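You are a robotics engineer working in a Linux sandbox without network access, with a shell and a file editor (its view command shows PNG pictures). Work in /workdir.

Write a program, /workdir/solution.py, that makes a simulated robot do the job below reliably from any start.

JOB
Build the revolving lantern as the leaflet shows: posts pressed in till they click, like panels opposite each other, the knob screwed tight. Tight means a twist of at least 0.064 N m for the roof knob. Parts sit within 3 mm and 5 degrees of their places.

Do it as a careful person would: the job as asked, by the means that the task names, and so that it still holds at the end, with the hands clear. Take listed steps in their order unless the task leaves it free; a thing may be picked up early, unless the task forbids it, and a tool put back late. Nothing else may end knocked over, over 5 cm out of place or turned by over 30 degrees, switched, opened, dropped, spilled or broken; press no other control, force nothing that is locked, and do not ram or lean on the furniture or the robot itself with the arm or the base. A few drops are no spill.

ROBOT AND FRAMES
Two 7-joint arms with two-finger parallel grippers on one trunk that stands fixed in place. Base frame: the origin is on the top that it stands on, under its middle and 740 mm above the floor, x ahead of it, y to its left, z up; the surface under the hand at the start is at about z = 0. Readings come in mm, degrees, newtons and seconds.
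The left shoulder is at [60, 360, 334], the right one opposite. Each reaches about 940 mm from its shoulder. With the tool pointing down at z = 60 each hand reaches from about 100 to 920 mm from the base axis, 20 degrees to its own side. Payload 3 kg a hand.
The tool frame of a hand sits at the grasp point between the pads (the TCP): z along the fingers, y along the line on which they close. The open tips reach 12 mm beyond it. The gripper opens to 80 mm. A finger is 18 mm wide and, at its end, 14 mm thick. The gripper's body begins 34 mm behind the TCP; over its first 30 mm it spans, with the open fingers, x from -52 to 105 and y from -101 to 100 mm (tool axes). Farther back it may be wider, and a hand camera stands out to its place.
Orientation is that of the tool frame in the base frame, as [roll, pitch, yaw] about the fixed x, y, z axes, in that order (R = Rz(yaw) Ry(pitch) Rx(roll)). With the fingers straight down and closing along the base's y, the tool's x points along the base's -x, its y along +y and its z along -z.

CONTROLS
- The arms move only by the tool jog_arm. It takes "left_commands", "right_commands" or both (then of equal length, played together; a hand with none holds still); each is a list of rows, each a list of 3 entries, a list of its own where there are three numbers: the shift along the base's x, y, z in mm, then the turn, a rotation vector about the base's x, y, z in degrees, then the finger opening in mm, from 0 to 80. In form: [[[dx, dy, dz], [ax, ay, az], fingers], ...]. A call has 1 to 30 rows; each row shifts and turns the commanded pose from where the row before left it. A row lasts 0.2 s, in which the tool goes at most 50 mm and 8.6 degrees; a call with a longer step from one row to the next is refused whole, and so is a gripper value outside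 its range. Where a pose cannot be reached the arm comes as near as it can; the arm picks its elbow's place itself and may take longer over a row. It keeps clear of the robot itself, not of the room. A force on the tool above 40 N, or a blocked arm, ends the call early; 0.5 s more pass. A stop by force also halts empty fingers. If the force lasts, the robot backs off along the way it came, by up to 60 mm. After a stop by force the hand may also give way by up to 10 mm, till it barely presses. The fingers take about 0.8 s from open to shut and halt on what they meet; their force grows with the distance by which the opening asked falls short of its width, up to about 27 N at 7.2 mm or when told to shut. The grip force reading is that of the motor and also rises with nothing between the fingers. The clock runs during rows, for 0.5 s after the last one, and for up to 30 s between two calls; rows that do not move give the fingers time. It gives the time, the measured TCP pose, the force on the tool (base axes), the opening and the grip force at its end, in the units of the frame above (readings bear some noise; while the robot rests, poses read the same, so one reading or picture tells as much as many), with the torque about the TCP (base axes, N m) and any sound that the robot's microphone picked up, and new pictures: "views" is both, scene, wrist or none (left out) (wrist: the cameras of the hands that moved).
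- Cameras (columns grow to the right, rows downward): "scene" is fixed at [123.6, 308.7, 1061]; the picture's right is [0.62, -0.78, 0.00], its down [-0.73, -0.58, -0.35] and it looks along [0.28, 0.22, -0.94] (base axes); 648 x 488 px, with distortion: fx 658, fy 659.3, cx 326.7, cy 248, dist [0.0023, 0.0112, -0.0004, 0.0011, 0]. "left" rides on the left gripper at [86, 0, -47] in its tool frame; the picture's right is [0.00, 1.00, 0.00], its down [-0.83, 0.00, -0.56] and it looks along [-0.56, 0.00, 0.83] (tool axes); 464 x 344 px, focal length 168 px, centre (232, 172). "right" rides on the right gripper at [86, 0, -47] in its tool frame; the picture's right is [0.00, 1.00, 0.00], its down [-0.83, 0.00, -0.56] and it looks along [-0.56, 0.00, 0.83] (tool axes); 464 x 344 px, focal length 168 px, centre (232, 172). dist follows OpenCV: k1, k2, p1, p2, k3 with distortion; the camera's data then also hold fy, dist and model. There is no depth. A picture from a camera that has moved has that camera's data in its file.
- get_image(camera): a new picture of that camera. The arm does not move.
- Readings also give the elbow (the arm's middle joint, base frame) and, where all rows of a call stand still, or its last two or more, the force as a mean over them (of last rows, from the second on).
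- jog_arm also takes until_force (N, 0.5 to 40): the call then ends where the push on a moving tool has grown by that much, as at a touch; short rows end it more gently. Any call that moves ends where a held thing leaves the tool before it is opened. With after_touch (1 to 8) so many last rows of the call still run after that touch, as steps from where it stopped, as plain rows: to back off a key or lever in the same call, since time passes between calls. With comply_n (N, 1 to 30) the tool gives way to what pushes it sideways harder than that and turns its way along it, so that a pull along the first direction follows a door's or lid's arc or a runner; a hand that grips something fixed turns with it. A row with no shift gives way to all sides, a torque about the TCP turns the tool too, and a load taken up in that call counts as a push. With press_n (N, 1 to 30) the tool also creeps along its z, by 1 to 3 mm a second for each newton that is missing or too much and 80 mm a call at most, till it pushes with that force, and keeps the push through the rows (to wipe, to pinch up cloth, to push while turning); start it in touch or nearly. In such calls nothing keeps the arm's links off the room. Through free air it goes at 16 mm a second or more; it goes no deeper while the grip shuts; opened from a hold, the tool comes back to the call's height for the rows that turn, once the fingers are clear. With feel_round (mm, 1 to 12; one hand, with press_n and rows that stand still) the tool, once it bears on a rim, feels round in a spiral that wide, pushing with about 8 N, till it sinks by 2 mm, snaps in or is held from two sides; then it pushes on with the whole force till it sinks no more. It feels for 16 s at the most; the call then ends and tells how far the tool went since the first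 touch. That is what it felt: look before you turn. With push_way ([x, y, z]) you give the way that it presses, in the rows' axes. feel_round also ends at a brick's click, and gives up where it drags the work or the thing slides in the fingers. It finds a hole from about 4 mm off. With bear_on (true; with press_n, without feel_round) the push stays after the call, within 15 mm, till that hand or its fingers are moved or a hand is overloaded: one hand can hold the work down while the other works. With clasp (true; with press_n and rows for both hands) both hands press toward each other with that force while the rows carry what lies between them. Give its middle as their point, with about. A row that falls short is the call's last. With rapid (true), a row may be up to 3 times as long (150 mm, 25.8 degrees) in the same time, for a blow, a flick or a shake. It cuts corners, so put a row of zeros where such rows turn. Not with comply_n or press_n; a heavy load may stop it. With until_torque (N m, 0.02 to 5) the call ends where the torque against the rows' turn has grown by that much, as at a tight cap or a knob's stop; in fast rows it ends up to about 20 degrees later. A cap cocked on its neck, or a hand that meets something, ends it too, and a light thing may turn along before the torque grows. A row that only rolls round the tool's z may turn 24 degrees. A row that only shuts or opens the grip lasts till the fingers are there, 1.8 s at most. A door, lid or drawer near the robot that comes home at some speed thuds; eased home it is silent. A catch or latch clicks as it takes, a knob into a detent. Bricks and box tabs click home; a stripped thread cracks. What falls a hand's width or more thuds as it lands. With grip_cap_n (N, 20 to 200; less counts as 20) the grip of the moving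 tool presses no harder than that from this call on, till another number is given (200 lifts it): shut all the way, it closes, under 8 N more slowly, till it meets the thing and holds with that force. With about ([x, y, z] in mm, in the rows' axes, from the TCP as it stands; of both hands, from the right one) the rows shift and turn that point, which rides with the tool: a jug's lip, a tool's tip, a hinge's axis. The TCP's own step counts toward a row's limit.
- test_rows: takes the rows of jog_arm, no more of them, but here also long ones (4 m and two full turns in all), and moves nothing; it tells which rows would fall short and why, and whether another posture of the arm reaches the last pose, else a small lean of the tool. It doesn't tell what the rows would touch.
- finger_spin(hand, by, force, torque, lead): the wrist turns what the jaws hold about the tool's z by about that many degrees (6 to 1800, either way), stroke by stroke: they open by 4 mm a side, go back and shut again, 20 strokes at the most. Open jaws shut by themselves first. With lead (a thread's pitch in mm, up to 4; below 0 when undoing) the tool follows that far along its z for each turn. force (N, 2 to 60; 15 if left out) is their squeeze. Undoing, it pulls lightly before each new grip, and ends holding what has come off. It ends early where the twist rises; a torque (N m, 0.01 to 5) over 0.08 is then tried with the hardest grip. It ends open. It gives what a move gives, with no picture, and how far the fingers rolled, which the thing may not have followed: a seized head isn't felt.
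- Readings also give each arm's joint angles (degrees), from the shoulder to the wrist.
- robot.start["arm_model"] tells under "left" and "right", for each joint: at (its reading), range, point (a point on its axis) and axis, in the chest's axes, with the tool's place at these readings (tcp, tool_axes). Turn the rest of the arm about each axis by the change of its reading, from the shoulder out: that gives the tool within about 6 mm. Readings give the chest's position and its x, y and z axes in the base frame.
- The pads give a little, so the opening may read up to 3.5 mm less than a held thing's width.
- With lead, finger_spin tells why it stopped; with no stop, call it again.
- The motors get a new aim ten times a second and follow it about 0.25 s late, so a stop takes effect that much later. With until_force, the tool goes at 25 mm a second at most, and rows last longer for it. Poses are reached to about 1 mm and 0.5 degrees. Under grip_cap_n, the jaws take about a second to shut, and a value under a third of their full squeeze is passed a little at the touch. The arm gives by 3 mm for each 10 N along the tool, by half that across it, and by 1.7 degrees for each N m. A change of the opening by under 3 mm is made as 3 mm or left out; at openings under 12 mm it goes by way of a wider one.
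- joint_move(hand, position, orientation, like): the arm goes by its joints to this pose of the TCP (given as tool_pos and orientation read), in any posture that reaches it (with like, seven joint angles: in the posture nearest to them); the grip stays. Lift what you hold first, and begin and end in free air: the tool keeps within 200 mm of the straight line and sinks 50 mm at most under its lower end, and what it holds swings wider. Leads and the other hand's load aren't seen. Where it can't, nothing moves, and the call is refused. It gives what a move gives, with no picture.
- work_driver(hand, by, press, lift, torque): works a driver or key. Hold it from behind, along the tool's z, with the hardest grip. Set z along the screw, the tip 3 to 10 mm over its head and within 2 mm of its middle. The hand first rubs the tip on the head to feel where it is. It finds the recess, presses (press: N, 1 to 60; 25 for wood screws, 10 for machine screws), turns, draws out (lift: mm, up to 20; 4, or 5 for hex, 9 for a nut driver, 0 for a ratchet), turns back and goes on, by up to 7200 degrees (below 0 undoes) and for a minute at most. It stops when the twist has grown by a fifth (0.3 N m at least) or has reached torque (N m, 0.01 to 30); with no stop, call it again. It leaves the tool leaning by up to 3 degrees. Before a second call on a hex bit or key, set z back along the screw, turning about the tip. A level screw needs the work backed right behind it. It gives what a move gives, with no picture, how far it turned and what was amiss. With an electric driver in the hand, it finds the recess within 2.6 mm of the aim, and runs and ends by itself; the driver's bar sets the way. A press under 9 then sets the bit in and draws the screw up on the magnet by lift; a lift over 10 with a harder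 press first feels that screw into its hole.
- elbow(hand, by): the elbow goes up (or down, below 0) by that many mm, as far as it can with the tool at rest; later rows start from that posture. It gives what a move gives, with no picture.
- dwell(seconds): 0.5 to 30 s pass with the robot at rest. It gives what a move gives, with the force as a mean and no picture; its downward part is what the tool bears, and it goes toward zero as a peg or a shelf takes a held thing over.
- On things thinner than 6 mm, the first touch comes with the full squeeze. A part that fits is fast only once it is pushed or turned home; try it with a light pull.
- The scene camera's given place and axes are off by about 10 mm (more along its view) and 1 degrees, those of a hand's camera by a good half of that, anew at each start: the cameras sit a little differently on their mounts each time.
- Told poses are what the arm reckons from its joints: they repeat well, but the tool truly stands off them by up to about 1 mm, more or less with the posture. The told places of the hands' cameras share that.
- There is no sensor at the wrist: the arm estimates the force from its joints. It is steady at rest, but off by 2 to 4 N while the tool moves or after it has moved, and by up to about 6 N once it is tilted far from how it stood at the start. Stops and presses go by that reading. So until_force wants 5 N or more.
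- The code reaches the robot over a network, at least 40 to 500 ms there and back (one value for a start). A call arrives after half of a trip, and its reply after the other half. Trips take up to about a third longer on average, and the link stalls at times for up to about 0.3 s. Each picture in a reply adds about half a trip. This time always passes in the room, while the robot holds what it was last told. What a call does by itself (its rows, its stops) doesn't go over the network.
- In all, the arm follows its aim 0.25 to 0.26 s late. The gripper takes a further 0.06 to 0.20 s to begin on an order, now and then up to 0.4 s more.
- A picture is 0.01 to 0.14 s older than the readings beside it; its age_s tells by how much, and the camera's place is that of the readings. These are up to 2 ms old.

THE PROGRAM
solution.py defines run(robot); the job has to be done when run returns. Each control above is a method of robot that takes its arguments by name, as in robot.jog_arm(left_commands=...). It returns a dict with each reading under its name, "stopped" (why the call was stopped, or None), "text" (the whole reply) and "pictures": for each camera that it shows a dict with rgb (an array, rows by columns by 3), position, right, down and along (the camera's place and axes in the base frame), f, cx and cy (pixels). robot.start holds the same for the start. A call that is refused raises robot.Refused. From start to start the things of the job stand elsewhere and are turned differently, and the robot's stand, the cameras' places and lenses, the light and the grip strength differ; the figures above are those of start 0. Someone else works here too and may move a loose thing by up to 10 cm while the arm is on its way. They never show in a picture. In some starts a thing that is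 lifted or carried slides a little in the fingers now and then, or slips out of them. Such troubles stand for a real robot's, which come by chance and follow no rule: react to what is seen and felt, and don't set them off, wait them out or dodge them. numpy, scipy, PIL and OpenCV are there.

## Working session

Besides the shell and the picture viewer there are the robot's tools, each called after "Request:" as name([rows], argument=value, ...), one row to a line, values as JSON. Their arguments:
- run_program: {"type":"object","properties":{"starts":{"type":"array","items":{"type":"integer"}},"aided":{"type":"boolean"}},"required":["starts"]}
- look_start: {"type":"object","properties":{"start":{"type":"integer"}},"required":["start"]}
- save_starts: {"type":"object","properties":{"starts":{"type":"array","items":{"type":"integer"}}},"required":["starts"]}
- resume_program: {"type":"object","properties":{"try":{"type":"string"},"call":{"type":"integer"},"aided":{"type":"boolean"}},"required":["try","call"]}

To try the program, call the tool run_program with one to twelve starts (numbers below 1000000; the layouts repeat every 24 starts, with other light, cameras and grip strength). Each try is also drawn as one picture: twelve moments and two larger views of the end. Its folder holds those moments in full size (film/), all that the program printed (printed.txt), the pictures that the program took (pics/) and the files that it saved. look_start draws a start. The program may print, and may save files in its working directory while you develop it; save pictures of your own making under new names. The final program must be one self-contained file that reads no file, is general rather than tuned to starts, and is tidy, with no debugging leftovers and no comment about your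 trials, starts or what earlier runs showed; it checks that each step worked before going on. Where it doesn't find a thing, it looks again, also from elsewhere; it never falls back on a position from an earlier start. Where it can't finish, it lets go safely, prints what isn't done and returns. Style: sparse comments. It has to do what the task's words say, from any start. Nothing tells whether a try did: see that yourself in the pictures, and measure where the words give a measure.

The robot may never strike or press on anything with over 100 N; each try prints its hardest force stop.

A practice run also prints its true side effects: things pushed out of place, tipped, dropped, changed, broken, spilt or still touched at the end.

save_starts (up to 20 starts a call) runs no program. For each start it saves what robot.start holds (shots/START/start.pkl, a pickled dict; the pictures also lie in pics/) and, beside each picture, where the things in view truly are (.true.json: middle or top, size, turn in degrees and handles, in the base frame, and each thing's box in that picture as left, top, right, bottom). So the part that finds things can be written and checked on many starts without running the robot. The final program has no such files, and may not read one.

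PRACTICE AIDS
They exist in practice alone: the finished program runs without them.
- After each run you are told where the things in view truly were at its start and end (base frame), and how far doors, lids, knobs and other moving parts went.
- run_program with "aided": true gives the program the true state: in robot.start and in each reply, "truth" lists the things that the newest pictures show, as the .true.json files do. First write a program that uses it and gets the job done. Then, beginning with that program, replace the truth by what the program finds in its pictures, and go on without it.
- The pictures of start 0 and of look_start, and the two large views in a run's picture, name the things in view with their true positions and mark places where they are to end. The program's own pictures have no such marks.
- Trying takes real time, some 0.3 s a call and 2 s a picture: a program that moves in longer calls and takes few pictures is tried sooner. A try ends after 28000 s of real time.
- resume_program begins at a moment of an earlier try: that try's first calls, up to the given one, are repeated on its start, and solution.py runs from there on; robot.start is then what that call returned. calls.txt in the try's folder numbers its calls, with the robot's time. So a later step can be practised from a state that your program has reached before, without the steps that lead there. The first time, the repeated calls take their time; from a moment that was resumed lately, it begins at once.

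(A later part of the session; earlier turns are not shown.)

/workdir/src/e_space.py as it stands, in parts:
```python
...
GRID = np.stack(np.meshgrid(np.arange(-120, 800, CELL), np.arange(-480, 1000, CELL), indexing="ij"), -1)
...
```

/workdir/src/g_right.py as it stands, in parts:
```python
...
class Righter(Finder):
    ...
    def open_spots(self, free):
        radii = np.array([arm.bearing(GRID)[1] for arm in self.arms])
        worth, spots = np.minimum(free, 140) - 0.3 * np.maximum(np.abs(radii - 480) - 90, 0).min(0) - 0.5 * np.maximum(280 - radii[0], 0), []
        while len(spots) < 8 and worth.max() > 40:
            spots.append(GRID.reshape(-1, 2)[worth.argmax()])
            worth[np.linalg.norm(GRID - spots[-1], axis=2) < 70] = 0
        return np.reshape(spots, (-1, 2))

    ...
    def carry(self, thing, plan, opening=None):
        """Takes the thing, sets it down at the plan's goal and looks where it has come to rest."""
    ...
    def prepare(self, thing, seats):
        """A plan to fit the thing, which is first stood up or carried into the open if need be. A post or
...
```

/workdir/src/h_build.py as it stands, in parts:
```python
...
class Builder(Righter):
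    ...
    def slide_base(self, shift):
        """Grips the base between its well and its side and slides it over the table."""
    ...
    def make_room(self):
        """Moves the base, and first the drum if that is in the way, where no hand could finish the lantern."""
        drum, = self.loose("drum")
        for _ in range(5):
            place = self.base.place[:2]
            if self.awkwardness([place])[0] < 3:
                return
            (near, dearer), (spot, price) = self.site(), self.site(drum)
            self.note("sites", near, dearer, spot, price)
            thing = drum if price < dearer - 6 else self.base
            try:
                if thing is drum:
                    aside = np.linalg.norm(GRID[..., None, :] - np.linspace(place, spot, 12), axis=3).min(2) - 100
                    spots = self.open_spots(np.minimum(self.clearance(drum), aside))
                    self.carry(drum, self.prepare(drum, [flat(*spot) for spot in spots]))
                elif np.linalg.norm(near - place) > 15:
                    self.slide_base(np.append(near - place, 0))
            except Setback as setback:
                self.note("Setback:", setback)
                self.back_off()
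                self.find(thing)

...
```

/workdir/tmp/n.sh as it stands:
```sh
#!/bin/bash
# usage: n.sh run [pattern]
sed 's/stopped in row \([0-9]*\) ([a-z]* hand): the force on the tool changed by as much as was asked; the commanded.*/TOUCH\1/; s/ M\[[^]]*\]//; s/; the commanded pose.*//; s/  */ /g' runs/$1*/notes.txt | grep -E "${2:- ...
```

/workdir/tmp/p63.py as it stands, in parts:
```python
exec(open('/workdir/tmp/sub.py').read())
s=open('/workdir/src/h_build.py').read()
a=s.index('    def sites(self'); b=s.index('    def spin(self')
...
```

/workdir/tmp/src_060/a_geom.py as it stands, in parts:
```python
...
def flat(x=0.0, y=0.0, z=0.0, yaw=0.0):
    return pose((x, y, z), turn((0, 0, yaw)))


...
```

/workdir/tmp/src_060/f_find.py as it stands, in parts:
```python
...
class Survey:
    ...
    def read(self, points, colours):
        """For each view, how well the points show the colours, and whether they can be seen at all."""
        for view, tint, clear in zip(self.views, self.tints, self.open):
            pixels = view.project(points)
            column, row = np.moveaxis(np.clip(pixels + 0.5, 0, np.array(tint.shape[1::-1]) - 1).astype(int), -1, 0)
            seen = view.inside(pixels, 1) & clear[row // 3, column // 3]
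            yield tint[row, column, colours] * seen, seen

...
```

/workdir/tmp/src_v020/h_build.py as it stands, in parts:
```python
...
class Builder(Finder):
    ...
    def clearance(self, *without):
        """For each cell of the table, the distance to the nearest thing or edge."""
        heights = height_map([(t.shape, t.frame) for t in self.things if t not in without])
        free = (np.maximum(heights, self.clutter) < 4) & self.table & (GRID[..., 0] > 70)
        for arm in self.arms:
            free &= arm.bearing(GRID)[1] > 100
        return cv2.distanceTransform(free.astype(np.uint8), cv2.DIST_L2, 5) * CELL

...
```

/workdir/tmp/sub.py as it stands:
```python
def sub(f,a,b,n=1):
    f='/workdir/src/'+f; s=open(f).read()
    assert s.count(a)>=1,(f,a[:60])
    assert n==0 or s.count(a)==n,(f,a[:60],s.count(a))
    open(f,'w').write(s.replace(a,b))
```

Request:
run_program(starts=[48,55,56,60,62,63,67,70], aided=true)

```text
start 48: the program ran to its end; ended at 377 s after 174 calls; force stops 0; side effects: none; picture: runs/063_start48/film.png
truly, at the start (base frame, mm): lantern base middle [344.0, 285.0, 11.0], turned -150.0 degrees; red lantern panel middle [450.0, 713.0, 59.0], turned -71.0 degrees; yellow lantern panel middle [526.0, 739.0, 59.0], turned -71.0 degrees; red lantern panel middle [488.0, 726.0, 59.0], turned -71.0 degrees; yellow lantern panel middle [564.0, 752.0, 59.0], turned -71.0 degrees; round lamp middle [315.0, 811.0, 12.0], turned -50.0 degrees; brass spindle middle [162.0, 666.0, 56.0], turned -85.0 degrees; picture drum middle [491.0, 307.0, 29.0], turned 103.0 degrees; top frame middle [219.0, 514.0, 6.0], turned 68.0 degrees; lantern roof middle [443.0, 513.0, 36.0], turned -94.0 degrees; grooved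 post middle [342.0, 680.0, 75.0], turned -85.0 degrees; grooved post middle [297.0, 677.0, 75.0], turned -85.0 degrees; grooved post middle [252.0, 673.0, 75.0], turned -85.0 degrees; grooved post middle [207.0, 669.0, 75.0], turned -85.0 degrees; roof knob middle [259.0, 748.0, 13.0], turned 168.0 degrees; mill leaflet middle [649.0, -135.0, 133.0], turned -90.0 degrees
truly, at the end (base frame, mm): lantern base middle [421.0, 276.0, 11.0], turned -149.0 degrees; red lantern panel middle [450.0, 713.0, 59.0], turned -71.0 degrees; yellow lantern panel middle [526.0, 739.0, 59.0], turned -71.0 degrees; red lantern panel middle [488.0, 726.0, 59.0], turned -71.0 degrees; yellow lantern panel middle [564.0, 752.0, 59.0], turned -71.0 degrees; round lamp middle [421.0, 276.0, 26.0], turned 42.0 degrees; brass spindle middle [162.0, 666.0, 56.0], turned -85.0 degrees; picture drum middle [493.0, 124.0, 29.0], turned 93.0 degrees; top frame middle [219.0, 514.0, 6.0], turned 68.0 degrees; lantern roof middle [443.0, 513.0, 36.0], turned -94.0 degrees; grooved post middle [342.0, 680.0, 75.0], turned -85.0 degrees; grooved post middle [297.0, 677.0, 75.0], turned -85.0 degrees; grooved post middle [252.0, 673.0, 75.0], turned -85.0 degrees; grooved post middle [207.0, 669.0, 75.0], turned -85.0 degrees; roof knob middle [259.0, 748.0, 13.0], turned 168.0 degrees

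start 55: the program ran to its end; ended at 296 s after 124 calls; force stops 0; side effects: none; picture: runs/063_start55/film.png
truly, at the start (base frame, mm): lantern base middle [182.0, 47.0, 11.0], turned -151.0 degrees; red lantern panel middle [346.0, 468.0, 59.0], turned -73.0 degrees; yellow lantern panel middle [422.0, 492.0, 59.0], turned -73.0 degrees; red lantern panel middle [384.0, 480.0, 59.0], turned -73.0 degrees; yellow lantern panel middle [461.0, 503.0, 59.0], turned -73.0 degrees; round lamp middle [523.0, 404.0, 12.0], turned 99.0 degrees; brass spindle middle [240.0, 360.0, 56.0], turned -90.0 degrees; picture drum middle [380.0, -59.0, 29.0], turned -116.0 degrees; top frame middle [256.0, 245.0, 6.0], turned -93.0 degrees; lantern roof middle [423.0, 164.0, 36.0], turned 79.0 degrees; grooved post middle [420.0, 360.0, 75.0], turned -90.0 degrees; grooved post middle [375.0, 360.0, 75.0], turned -90.0 degrees; grooved post middle [330.0, 360.0, 75.0], turned -90.0 degrees; grooved post middle [285.0, 360.0, 75.0], turned -90.0 degrees; roof knob middle [161.0, 427.0, 13.0], turned 155.0 degrees; lantern leaflet middle [631.0, 136.0, 133.0], turned -93.0 degrees
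truly, at the end (base frame, mm): lantern base middle [228.0, -24.0, 11.0], turned -150.0 degrees; red lantern panel middle [346.0, 468.0, 59.0], turned -73.0 degrees; yellow lantern panel middle [422.0, 492.0, 59.0], turned -73.0 degrees; red lantern panel middle [384.0, 480.0, 59.0], turned -73.0 degrees; yellow lantern panel middle [461.0, 503.0, 59.0], turned -73.0 degrees; round lamp middle [227.0, -24.0, 26.0], turned -101.0 degrees; brass spindle middle [240.0, 360.0, 56.0], turned -90.0 degrees; picture drum middle [380.0, -59.0, 29.0], turned -116.0 degrees; top frame middle [256.0, 245.0, 6.0], turned -93.0 degrees; lantern roof middle [423.0, 164.0, 36.0], turned 79.0 degrees; grooved post middle [420.0, 360.0, 75.0], turned -90.0 degrees; grooved post middle [375.0, 360.0, 75.0], turned -90.0 degrees; grooved post middle [330.0, 360.0, 75.0], turned -90.0 degrees; grooved post middle [285.0, 360.0, 75.0], turned -90.0 degrees; roof knob middle [161.0, 427.0, 13.0], turned 155.0 degrees

start 56: the program ran to its end; ended at 321 s after 126 calls; force stops 0; side effects: none; picture: runs/063_start56/film.png
truly, at the start (base frame, mm): lantern base middle [292.0, 107.0, 11.0], turned 95.0 degrees; red lantern panel middle [246.0, 593.0, 59.0], turned -93.0 degrees; yellow lantern panel middle [326.0, 588.0, 59.0], turned -93.0 degrees; red lantern panel middle [286.0, 590.0, 59.0], turned -93.0 degrees; yellow lantern panel middle [366.0, 586.0, 59.0], turned -93.0 degrees; round lamp middle [199.0, 473.0, 12.0], turned 167.0 degrees; brass spindle middle [304.0, 482.0, 56.0], turned -94.0 degrees; picture drum middle [454.0, 146.0, 29.0], turned 160.0 degrees; top frame middle [245.0, 339.0, 6.0], turned 5.0 degrees; lantern roof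 middle [447.0, 341.0, 36.0], turned -89.0 degrees; grooved post middle [483.0, 468.0, 75.0], turned -94.0 degrees; grooved post middle [439.0, 471.0, 75.0], turned -94.0 degrees; grooved post middle [394.0, 475.0, 75.0], turned -94.0 degrees; grooved post middle [349.0, 478.0, 75.0], turned -94.0 degrees; roof knob middle [64.0, 583.0, 13.0], turned -132.0 degrees; lantern leaflet middle [635.0, 261.0, 133.0], turned -88.0 degrees
truly, at the end (base frame, mm): lantern base middle [336.0, 71.0, 11.0], turned 95.0 degrees; red lantern panel middle [246.0, 593.0, 59.0], turned -93.0 degrees; yellow lantern panel middle [326.0, 588.0, 59.0], turned -93.0 degrees; red lantern panel middle [286.0, 590.0, 59.0], turned -93.0 degrees; yellow lantern panel middle [366.0, 586.0, 59.0], turned -93.0 degrees; round lamp middle [336.0, 70.0, 26.0], turned 23.0 degrees; brass spindle middle [304.0, 482.0, 56.0], turned -94.0 degrees; picture drum middle [454.0, 146.0, 29.0], turned 160.0 degrees; top frame middle [245.0, 339.0, 6.0], turned 5.0 degrees; lantern roof middle [447.0, 341.0, 36.0], turned -89.0 degrees; grooved post middle [483.0, 468.0, 75.0], turned -94.0 degrees; grooved post middle [439.0, 471.0, 75.0], turned -94.0 degrees; grooved post middle [394.0, 475.0, 75.0], turned -94.0 degrees; grooved post middle [349.0, 478.0, 75.0], turned -94.0 degrees; roof knob middle [64.0, 583.0, 13.0], turned -132.0 degrees

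start 60: the program ran to its end; ended at 374 s after 153 calls; force stops 0; side effects: none; picture: runs/063_start60/film.png
truly, at the start (base frame, mm): lantern base middle [250.0, 197.0, 11.0], turned 64.0 degrees; red lantern panel middle [440.0, 653.0, 59.0], turned -91.0 degrees; yellow lantern panel middle [520.0, 651.0, 59.0], turned -91.0 degrees; red lantern panel middle [480.0, 652.0, 59.0], turned -91.0 degrees; yellow lantern panel middle [560.0, 651.0, 59.0], turned -91.0 degrees; round lamp middle [226.0, 638.0, 12.0], turned 11.0 degrees; brass spindle middle [251.0, 565.0, 56.0], turned -91.0 degrees; picture drum middle [441.0, 248.0, 29.0], turned 118.0 degrees; top frame middle [254.0, 424.0, 6.0], turned 27.0 degrees; lantern roof middle [445.0, 411.0, 36.0], turned -87.0 degrees; grooved post middle [431.0, 561.0, 75.0], turned -91.0 degrees; grooved post middle [386.0, 562.0, 75.0], turned -91.0 degrees; grooved post middle [341.0, 563.0, 75.0], turned -91.0 degrees; grooved post middle [296.0, 564.0, 75.0], turned -91.0 degrees; roof knob middle [111.0, 644.0, 13.0], turned 170.0 degrees; feed guide middle [421.0, -45.0, 46.0], turned -90.0 degrees
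truly, at the end (base frame, mm): lantern base middle [397.0, 181.0, 11.0], turned 64.0 degrees; red lantern panel middle [440.0, 653.0, 59.0], turned -91.0 degrees; yellow lantern panel middle [520.0, 651.0, 59.0], turned -91.0 degrees; red lantern panel middle [480.0, 652.0, 59.0], turned -91.0 degrees; yellow lantern panel middle [560.0, 651.0, 59.0], turned -91.0 degrees; round lamp middle [398.0, 180.0, 26.0], turned -175.0 degrees; brass spindle middle [251.0, 565.0, 56.0], turned -91.0 degrees; picture drum middle [545.0, 64.0, 29.0], turned 178.0 degrees; top frame middle [254.0, 424.0, 6.0], turned 27.0 degrees; lantern roof middle [445.0, 411.0, 36.0], turned -87.0 degrees; grooved post middle [431.0, 561.0, 75.0], turned -91.0 degrees; grooved post middle [386.0, 562.0, 75.0], turned -91.0 degrees; grooved post middle [341.0, 563.0, 75.0], turned -91.0 degrees; grooved post middle [296.0, 564.0, 75.0], turned -91.0 degrees; roof knob middle [111.0, 644.0, 13.0], turned 170.0 degrees

start 62: the program ran to its end; ended at 349 s after 156 calls; force stops 0; side effects: none; picture: runs/063_start62/film.png
truly, at the start (base frame, mm): lantern base middle [216.0, 210.0, 11.0], turned -136.0 degrees; red lantern panel middle [415.0, 691.0, 59.0], turned -102.0 degrees; yellow lantern panel middle [493.0, 673.0, 59.0], turned -102.0 degrees; red lantern panel middle [454.0, 682.0, 59.0], turned -102.0 degrees; yellow lantern panel middle [532.0, 665.0, 59.0], turned -102.0 degrees; round lamp middle [156.0, 655.0, 12.0], turned 98.0 degrees; brass spindle middle [171.0, 573.0, 56.0], turned -89.0 degrees; picture drum middle [429.0, 146.0, 29.0], turned -67.0 degrees; top frame middle [268.0, 440.0, 6.0], turned 169.0 degrees; lantern roof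 middle [440.0, 380.0, 36.0], turned -178.0 degrees; grooved post middle [351.0, 576.0, 75.0], turned -89.0 degrees; grooved post middle [306.0, 575.0, 75.0], turned -89.0 degrees; grooved post middle [261.0, 574.0, 75.0], turned -89.0 degrees; grooved post middle [216.0, 574.0, 75.0], turned -89.0 degrees; roof knob middle [490.0, 513.0, 13.0], turned -102.0 degrees; feed guide middle [421.0, -45.0, 46.0], turned -90.0 degrees
truly, at the end (base frame, mm): lantern base middle [421.0, 206.0, 11.0], turned -136.0 degrees; red lantern panel middle [415.0, 691.0, 59.0], turned -102.0 degrees; yellow lantern panel middle [493.0, 673.0, 59.0], turned -102.0 degrees; red lantern panel middle [454.0, 682.0, 59.0], turned -102.0 degrees; yellow lantern panel middle [532.0, 665.0, 59.0], turned -102.0 degrees; round lamp middle [421.0, 205.0, 26.0], turned -109.0 degrees; brass spindle middle [171.0, 573.0, 56.0], turned -89.0 degrees; picture drum middle [505.0, 41.0, 29.0], turned -67.0 degrees; top frame middle [268.0, 440.0, 6.0], turned 169.0 degrees; lantern roof middle [440.0, 380.0, 36.0], turned -178.0 degrees; grooved post middle [351.0, 576.0, 75.0], turned -89.0 degrees; grooved post middle [306.0, 575.0, 75.0], turned -89.0 degrees; grooved post middle [261.0, 574.0, 75.0], turned -89.0 degrees; grooved post middle [216.0, 574.0, 75.0], turned -89.0 degrees; roof knob middle [490.0, 513.0, 13.0], turned -102.0 degrees

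start 63: the program ran to its end; ended at 380 s after 158 calls; force stops 0; side effects: none; picture: runs/063_start63/film.png
truly, at the start (base frame, mm): lantern base middle [261.0, 185.0, 11.0], turned -43.0 degrees; red lantern panel middle [352.0, 675.0, 59.0], turned -90.0 degrees; yellow lantern panel middle [432.0, 675.0, 59.0], turned -90.0 degrees; red lantern panel middle [392.0, 675.0, 59.0], turned -90.0 degrees; yellow lantern panel middle [472.0, 675.0, 59.0], turned -90.0 degrees; round lamp middle [549.0, 682.0, 12.0], turned 122.0 degrees; brass spindle middle [212.0, 554.0, 56.0], turned -87.0 degrees; picture drum middle [417.0, 193.0, 29.0], turned 48.0 degrees; top frame middle [244.0, 396.0, 6.0], turned 12.0 degrees; lantern roof middle [420.0, 395.0, 36.0], turned 81.0 degrees; grooved post middle [392.0, 562.0, 75.0], turned -87.0 degrees; grooved post middle [347.0, 560.0, 75.0], turned -87.0 degrees; grooved post middle [302.0, 558.0, 75.0], turned -87.0 degrees; grooved post middle [257.0, 556.0, 75.0], turned -87.0 degrees; roof knob middle [183.0, 617.0, 13.0], turned 11.0 degrees; feed guide middle [421.0, -45.0, 46.0], turned -90.0 degrees
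truly, at the end (base frame, mm): lantern base middle [385.0, 182.0, 11.0], turned -42.0 degrees; red lantern panel middle [352.0, 675.0, 59.0], turned -90.0 degrees; yellow lantern panel middle [432.0, 675.0, 59.0], turned -90.0 degrees; red lantern panel middle [392.0, 675.0, 59.0], turned -90.0 degrees; yellow lantern panel middle [472.0, 675.0, 59.0], turned -90.0 degrees; round lamp middle [385.0, 181.0, 26.0], turned 89.0 degrees; brass spindle middle [212.0, 554.0, 56.0], turned -87.0 degrees; picture drum middle [509.0, 19.0, 29.0], turned -143.0 degrees; top frame middle [244.0, 396.0, 6.0], turned 12.0 degrees; lantern roof middle [420.0, 395.0, 36.0], turned 81.0 degrees; grooved post middle [392.0, 562.0, 75.0], turned -87.0 degrees; grooved post middle [347.0, 560.0, 75.0], turned -87.0 degrees; grooved post middle [302.0, 558.0, 75.0], turned -87.0 degrees; grooved post middle [257.0, 556.0, 75.0], turned -87.0 degrees; roof knob middle [183.0, 617.0, 13.0], turned 11.0 degrees

start 67: the program ran to its end; ended at 358 s after 153 calls; force stops 0; side effects: none; picture: runs/063_start67/film.png
truly, at the start (base frame, mm): lantern base middle [232.0, 201.0, 11.0], turned 107.0 degrees; red lantern panel middle [244.0, 703.0, 59.0], turned -94.0 degrees; yellow lantern panel middle [324.0, 698.0, 59.0], turned -94.0 degrees; red lantern panel middle [284.0, 701.0, 59.0], turned -94.0 degrees; yellow lantern panel middle [364.0, 695.0, 59.0], turned -94.0 degrees; round lamp middle [113.0, 571.0, 12.0], turned -23.0 degrees; brass spindle middle [273.0, 585.0, 56.0], turned -91.0 degrees; picture drum middle [442.0, 223.0, 29.0], turned 71.0 degrees; top frame middle [284.0, 383.0, 6.0], turned -89.0 degrees; lantern roof middle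 [442.0, 463.0, 36.0], turned 174.0 degrees; grooved post middle [453.0, 582.0, 75.0], turned -91.0 degrees; grooved post middle [408.0, 583.0, 75.0], turned -91.0 degrees; grooved post middle [363.0, 583.0, 75.0], turned -91.0 degrees; grooved post middle [318.0, 584.0, 75.0], turned -91.0 degrees; roof knob middle [135.0, 509.0, 13.0], turned -164.0 degrees; feed guide middle [421.0, -45.0, 46.0], turned -90.0 degrees
truly, at the end (base frame, mm): lantern base middle [396.0, 180.0, 11.0], turned 107.0 degrees; red lantern panel middle [244.0, 703.0, 59.0], turned -94.0 degrees; yellow lantern panel middle [324.0, 698.0, 59.0], turned -94.0 degrees; red lantern panel middle [284.0, 701.0, 59.0], turned -94.0 degrees; yellow lantern panel middle [364.0, 695.0, 59.0], turned -94.0 degrees; round lamp middle [395.0, 179.0, 26.0], turned 104.0 degrees; brass spindle middle [273.0, 585.0, 56.0], turned -91.0 degrees; picture drum middle [528.0, 52.0, 29.0], turned 162.0 degrees; top frame middle [284.0, 383.0, 6.0], turned -89.0 degrees; lantern roof middle [442.0, 463.0, 36.0], turned 174.0 degrees; grooved post middle [453.0, 582.0, 75.0], turned -91.0 degrees; grooved post middle [408.0, 583.0, 75.0], turned -91.0 degrees; grooved post middle [363.0, 583.0, 75.0], turned -91.0 degrees; grooved post middle [318.0, 584.0, 75.0], turned -91.0 degrees; roof knob middle [135.0, 509.0, 13.0], turned -164.0 degrees

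start 70: the program ran to its end; ended at 300 s after 127 calls; force stops 0; side effects: none; picture: runs/063_start70/film.png
truly, at the start (base frame, mm): lantern base middle [199.0, -163.0, 11.0], turned -6.0 degrees; red lantern panel middle [445.0, 248.0, 59.0], turned -77.0 degrees; yellow lantern panel middle [523.0, 266.0, 59.0], turned -77.0 degrees; red lantern panel middle [484.0, 257.0, 59.0], turned -77.0 degrees; yellow lantern panel middle [562.0, 274.0, 59.0], turned -77.0 degrees; round lamp middle [294.0, 300.0, 12.0], turned -159.0 degrees; brass spindle middle [162.0, 234.0, 56.0], turned -93.0 degrees; picture drum middle [481.0, -171.0, 29.0], turned 165.0 degrees; top frame middle [179.0, 65.0, 6.0], turned -37.0 degrees; lantern roof middle [430.0, 28.0, 36.0], turned -91.0 degrees; grooved post middle [342.0, 225.0, 75.0], turned -93.0 degrees; grooved post middle [297.0, 227.0, 75.0], turned -93.0 degrees; grooved post middle [252.0, 230.0, 75.0], turned -93.0 degrees; grooved post middle [207.0, 232.0, 75.0], turned -93.0 degrees; roof knob middle [226.0, 323.0, 13.0], turned -6.0 degrees; lantern leaflet middle [644.0, -36.0, 133.0], turned -93.0 degrees
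truly, at the end (base frame, mm): lantern base middle [240.0, -132.0, 11.0], turned -6.0 degrees; red lantern panel middle [445.0, 248.0, 59.0], turned -77.0 degrees; yellow lantern panel middle [523.0, 266.0, 59.0], turned -77.0 degrees; red lantern panel middle [484.0, 257.0, 59.0], turned -77.0 degrees; yellow lantern panel middle [562.0, 274.0, 59.0], turned -77.0 degrees; round lamp middle [239.0, -133.0, 26.0], turned -33.0 degrees; brass spindle middle [162.0, 234.0, 56.0], turned -93.0 degrees; picture drum middle [481.0, -171.0, 29.0], turned 165.0 degrees; top frame middle [179.0, 65.0, 6.0], turned -37.0 degrees; lantern roof middle [430.0, 28.0, 36.0], turned -91.0 degrees; grooved post middle [342.0, 225.0, 75.0], turned -93.0 degrees; grooved post middle [297.0, 227.0, 75.0], turned -93.0 degrees; grooved post middle [252.0, 230.0, 75.0], turned -93.0 degrees; grooved post middle [207.0, 232.0, 75.0], turned -93.0 degrees; roof knob middle [226.0, 323.0, 13.0], turned -6.0 degrees
```

```bash
cd /workdir; for s in 48 55 56 60 62 63 67 70; do echo "== $s"; tmp/n.sh 063_start$s "^(sites|dragged|found|Setback|LOST|MISS|set |REROUTE|JOINT|HARD|BUMP|Blocked|in |== |down|shut|.*Error)" 130; done
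```

```text
== 48
sites [360. 276.] -18.66 [420. 276.] -48.03
== left 0.20 tilt 0 yaw 180 [0. 0.] 
down [-0.43 -0.09 -0.01] l t198 [490.5 306.8 39. ] F[-0.7 0.1 -0.3] gap 76.0/0 
shut l t199 [490.5 306.9 39. ] F[-0.8 0.2 -0.2] gap 54.1/14 
set l t208 [492.5 124.3 38.8] F[ 0.5 -2.7 2.7] gap 54.0/14 
found drum [492.21 124.28 29. ] 0.00
sites [420. 276.] -48.03 [420. 276.] -48.03
== right 0.09 tilt 0 yaw -60 [0. 0.] 
down [-0.33 -0.7 0.31] r t267 [380.1 307.1 27.7] F[-1. -0.4 0.2] gap 67.6/0 
shut r t269 [380.3 306.9 27.8] F[-1. -1.5 2.7] gap 49.8/30 
dragged [76.55 -9.2 0. ] r t274 [456.4 298.3 27.1] F[-2. -0.4 -1.4] gap 49.8/30 
found base [420.24 276.1 0. ] 0.00
== left 0.33 tilt 0 yaw 100 [0. 0.] 
down [-0.66 0.16 0.83] l t333 [315.4 809. 22.2] F[ 1.4 -0.4 0.1] gap 52.0/0 
shut l t334 [315.4 809.2 23.1] F[ 0.9 0.4 -1.3] gap 34.0/30 
== left 0.12 tilt 0 yaw -159 [0. 0.] 
in 15.57 l t350 [421.3 276.8 37. ] F[-0.9 0.4 -1.3] gap 33.9/29 TOUCH6
found base at [419.98 276.13 -0. ] 30.53 [1.67]
== 55
sites [228. -24.] -62.31 [228. -24.] -62.31
== right 0.00 tilt 0 yaw 29 [0. 0.] 
down [ 0.64 0.15 -0.28] r t181 [162.1 83.7 28.2] F[-1.4 -1.2 1.7] gap 68.0/0 
shut r t183 [161.8 83.6 28.5] F[-1.2 -2. 5.2] gap 49.6/28 
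dragged [ 46.45 -70.79 0. ] r t188 [207.9 13.2 28.2] F[-2.8 -0.7 0.5] gap 49.6/29 
found base [228.35 -24.31 0. ] 0.00
== left 1.05 tilt 0 yaw 180 [0. 0.] 
down [ 0.58 -0.5 -0.22] l t250 [523.2 402.5 23.1] F[-0.8 -1.5 1.3] gap 52.0/0 
shut l t251 [523.2 402.5 23.1] F[-0.8 -1.6 1.6] gap 35.0/28 
== left 0.00 tilt 0 yaw -20 [0. 0.] 
in 17.30 l t270 [226.1 -24.2 37.2] F[-0.4 -1.8 2.3] gap 35.0/29 TOUCH6
found base at [227.65 -24.25 0.15] 29.51 [0.16]
== 56
sites [336. 72.] -65.01 [336. 72.] -65.01
== right 0.00 tilt 0 yaw 5 [0. 0.] 
down [-0.18 0.55 0.02] r t198 [288.6 148.5 27.9] F[-0.2 -0.1 0.1] gap 67.7/0 
shut r t200 [288.6 148.6 28. ] F[ 0. -0.6 0.8] gap 49.7/40 
dragged [ 43.51 -35.22 0. ] r t203 [331.7 114. 27.2] F[-2. 0.9 1.6] gap 49.7/40 
found base [335.81 71.06 0. ] 0.00
== left 13.10 tilt 18 yaw -150 [ 0.81 -0.4 ] 
down [ 0.29 -0.44 -0.03] l t267 [201.4 474.2 25.3] F[-1.5 1.2 1.1] gap 52.0/0 
shut l t269 [201.4 474.2 25.3] F[-1.5 1.1 1.3] gap 34.9/40 
== left 0.00 tilt 18 yaw 65 [0. 0.] 
in 15.92 l t290 [333.9 67.9 39.3] F[0.7 0.8 0.7] gap 34.9/40 TOUCH7
found base at [335.37 71.35 0.26] 5.35 [0.17]
== 60
sites [324. 168.] -10.86 [396. 180.] -41.20
== right 0.00 tilt 0 yaw -170 [0. 0.] 
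down [0.27 0.09 0.07] r t199 [441. 247.6 39.4] F[ 0.1 -0.1 -0.5] gap 76.0/0 
shut r t201 [441. 247.6 39.5] F[-0.1 -0.1 -0.5] gap 52.8/14 
set r t212 [544.7 64. 39.4] F[0.2 1.1 2. ] gap 52.8/14 TOUCH5
found drum [544.87 64.46 29. ] 0.00
sites [396. 180.] -41.20 [396. 180.] -41.20
== right 0.83 tilt 10 yaw -26 [0. 0.] 
down [-0.01 0.08 0.18] r t254 [231.1 159.4 28.9] F[0.4 1.3 1.2] gap 68.0/0 
shut r t256 [230.9 159. 28.7] F[-0.5 1.4 1.3] gap 49.8/40 
dragged [145.53 -16.93 0. ] r t264 [377.3 141.9 28.5] F[-0.1 0.4 -0.9] gap 49.8/40 
found base [397.65 181.32 0. ] 0.00
== left 1.57 tilt 12 yaw -110 [0. 0.] 
down [-0.55 -0.86 -0.05] l t325 [228.5 640.9 24.5] F[ 1. 0. -0.2] gap 52.1/0 
shut l t327 [228.5 640.9 24.6] F[ 1.3 -0.1 -0.1] gap 33.8/41 
== left 0.00 tilt 12 yaw 64 [0. 0.] 
in 16.23 l t347 [395.1 177.8 38.8] F[-0.5 1.4 1.2] gap 33.8/41 TOUCH6
found base at [397.51 181.17 -0.06] 64.25 [1.65]
== 62
sites [312. 228.] 166.88 [420. 204.] -40.15
== right 0.00 tilt 0 yaw -170 [0. 0.] 
down [ 0.18 0.32 -0.43] r t188 [428. 146.5 39.9] F[ 2.6 2.6 -0.5] gap 76.0/0 
shut r t190 [428. 146.5 39.9] F[ 2.6 2.6 -0.5] gap 54.0/13 
set r t199 [504.4 41. 39.6] F[1.3 0.7 2.4] gap 54.0/13 
found drum [504.75 40.88 29. ] 0.00
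sites [420. 204.] -40.15 [420. 204.] -40.15
== right 0.00 tilt 0 yaw -46 [0. 0.] 
down [-0.63 -0.32 0.41] r t236 [184.9 181.2 27.3] F[ 3.8 2.6 -1.1] gap 68.0/0 
shut r t238 [184.6 181. 27.3] F[ 2.4 2.1 -1.2] gap 49.8/35 
dragged [204.37 -5.63 0. ] r t247 [390.4 175.3 27.8] F[ 1.3 2.6 -1.5] gap 49.8/35 
found base [421.39 205.83 0. ] 0.00
== left 1.88 tilt 12 yaw -110 [0. 0.] 
down [-0.15 -0.33 -0.42] l t304 [157.6 658. 25.2] F[2.8 0.6 2.4] gap 52.1/0 
shut l t306 [157.7 658.1 25.2] F[3.7 0.3 2.9] gap 33.4/34 
== left 0.00 tilt 12 yaw 44 [0. 0.] 
in 16.54 l t325 [418.4 203.3 39.3] F[0.8 0.5 0.5] gap 33.4/35 TOUCH6
found base at [421.03 206.2 0.27] 43.88 [0.25]
== 63
sites [288. 168.] 161.35 [384. 180.] -41.26
== right 0.00 tilt 0 yaw -170 [0. 0.] 
down [-0.04 -0.42 0.21] r t197 [416.8 192.4 38.8] F[-0.3 -1.2 0.6] gap 76.0/0 
shut r t198 [416.8 192.4 38.9] F[-0.4 -1.2 0.6] gap 53.6/8 
set r t212 [508.3 19.5 38.9] F[0.1 0. 0.5] gap 53.4/8 TOUCH5
found drum [508.92 19.5 29. ] 0.00
sites [384. 180.] -41.26 [384. 180.] -41.26
== right 0.00 tilt 0 yaw -43 [0. 0.] 
down [-0.15 0.11 0.41] r t257 [232.2 154.2 27. ] F[ 0.2 -1.1 0.5] gap 68.0/0 
shut r t259 [231.9 153.9 26.9] F[-0.7 -0.9 -0.3] gap 49.8/28 
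dragged [123.09 -5.12 0. ] r t266 [355.8 150. 27.3] F[-0.6 -1.3 -0.1] gap 49.8/28 
found base [385.02 181.78 0. ] 0.00
== left 2.25 tilt 0 yaw 40 [0. 0.] 
down [0.73 0.06 0.28] l t331 [548.8 682. 22.8] F[ 1.3 -1. 1.3] gap 52.0/0 
shut l t332 [548.9 681.6 22.8] F[ 0.8 -2.6 1.2] gap 35.0/28 
== left 0.10 tilt 0 yaw 8 [0. 0.] 
in 15.65 l t352 [383.9 181.8 36.8] F[ 1.3 -0.9 1. ] gap 35.0/28 TOUCH6
found base at [384.87 182.17 -0.03] 47.72 [1.64]
== 67
sites [312. 168.] -17.80 [396. 180.] -48.08
== right 0.00 tilt 0 yaw -170 [0. 0.] 
down [0.02 0.23 0. ] r t185 [442.1 222.7 39.4] F[ 1.5 -0.5 2.2] gap 75.7/0 
shut r t187 [442. 222.8 39.4] F[ 1.5 -0.5 2.2] gap 53.6/20 
set r t198 [528.1 51.8 39.4] F[-0.3 -0.7 2.6] gap 53.6/20 TOUCH5
found drum [528.32 52. 29. ] 0.00
sites [396. 180.] -48.08 [396. 180.] -48.08
== right 0.00 tilt 0 yaw -73 [0. 0.] 
down [ 0.43 -0.23 0.48] r t240 [191.8 188.8 27.5] F[1.4 0.8 1.5] gap 67.6/0 
shut r t242 [191.4 188.9 27.5] F[ 2.2 -0.1 1.5] gap 49.7/35 
dragged [164.16 -21.19 0. ] r t250 [355.1 167.8 28. ] F[-0.6 0. -1.1] gap 49.8/35 
found base [396.12 180.05 0. ] 0.00
== left 3.73 tilt 42 yaw -80 [0. 0.] 
down [ 0.16 -0.62 0.11] l t309 [112.6 578.5 25.8] F[-2.4 -0.1 -1.1] gap 51.9/0 
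shut l t311 [112.6 578.5 25.8] F[-2.4 -0.1 -0.9] gap 34.1/35 
== left 0.00 tilt 42 yaw 47 [0. 0.] 
in 15.23 l t332 [391.3 174.6 39.6] F[-0.9 1. 1.3] gap 34.1/35 TOUCH6
found base at [396.38 180.92 -0.17] 16.58 [0.93]
== 70
sites [ 240. -132.] -66.81 [ 240. -132.] -66.81
== left 0.00 tilt 0 yaw 84 [0. 0.] 
down [-0.19 0.42 0.03] l t200 [ 157.4 -160.2 28.2] F[ 0.9 -2.6 -0.3] gap 67.9/0 
shut l t202 [ 157.2 -160.1 28.2] F[ 0.3 -0.2 2.7] gap 49.9/30 
dragged [41.2 31.52 0. ] l t206 [ 197.7 -129.7 29. ] F[-0.5 -0.4 0.7] gap 49.9/30 
found base [ 239.88 -133.04 0. ] 0.00
== left 6.07 tilt 42 yaw -120 [0. 0.] 
down [0.2 0.09 0.01] l t252 [297.6 305.9 25.9] F[ 0.7 -2.4 1. ] gap 51.8/0 
shut l t254 [297.6 305.9 26. ] F[ 0.6 -2.4 1.2] gap 34.7/30 
== left 0.00 tilt 42 yaw 4 [0. 0.] 
in 16.56 l t274 [ 233.2 -134.2 40.5] F[ 2.7 -2.1 1.7] gap 34.7/30 TOUCH7
found base at [ 240.19 -133.73 0.66] 84.43 [0.]
```

```bash
cd /workdir && cat > tmp/p64.py <<'E'
exec(open('/workdir/tmp/sub.py').read())
sub('h_build.py','''            thing = drum if price < dearer - 6 else self.base
            try:
                if thing is drum:
                    aside = np.linalg.norm(GRID[..., None, :] - np.linspace(place, spot, 12), axis=3).min(2) - 100
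                    spots = self.open_spots(np.minimum(self.clearance(drum), aside))
                    self.carry(drum, self.prepare(drum, [flat(*spot) for spot in spots]))
                elif np.linalg.norm(near - place) > 15:
                    self.slide_base(np.append(near - place, 0))
''','''            aside = np.linalg.norm(GRID[..., None, :] - np.linspace(place, spot, 12), axis=3).min(2) - 100
            stands = [flat(*spot) for spot in self.open_spots(np.minimum(self.clearance(drum), aside))]
            thing = drum if stands and price < dearer - 6 else self.base
            try:
                if thing is drum:
                    self.carry(drum, self.prepare(drum, stands))
                elif np.linalg.norm(near - place) > 15:
                    self.slide_base(np.append(near - place, 0))
''')
sub('h_build.py','''"""Moves the base, and first the drum if that is in the way, where no hand could finish the lantern."""''','''"""Slides the base away from the robot if no hand could finish the lantern there; the drum makes way for it."""''')
E
python3 tmp/p64.py && ./fin tmp/fin_064.py && ./mk e9
```

```text
2299 lines
```

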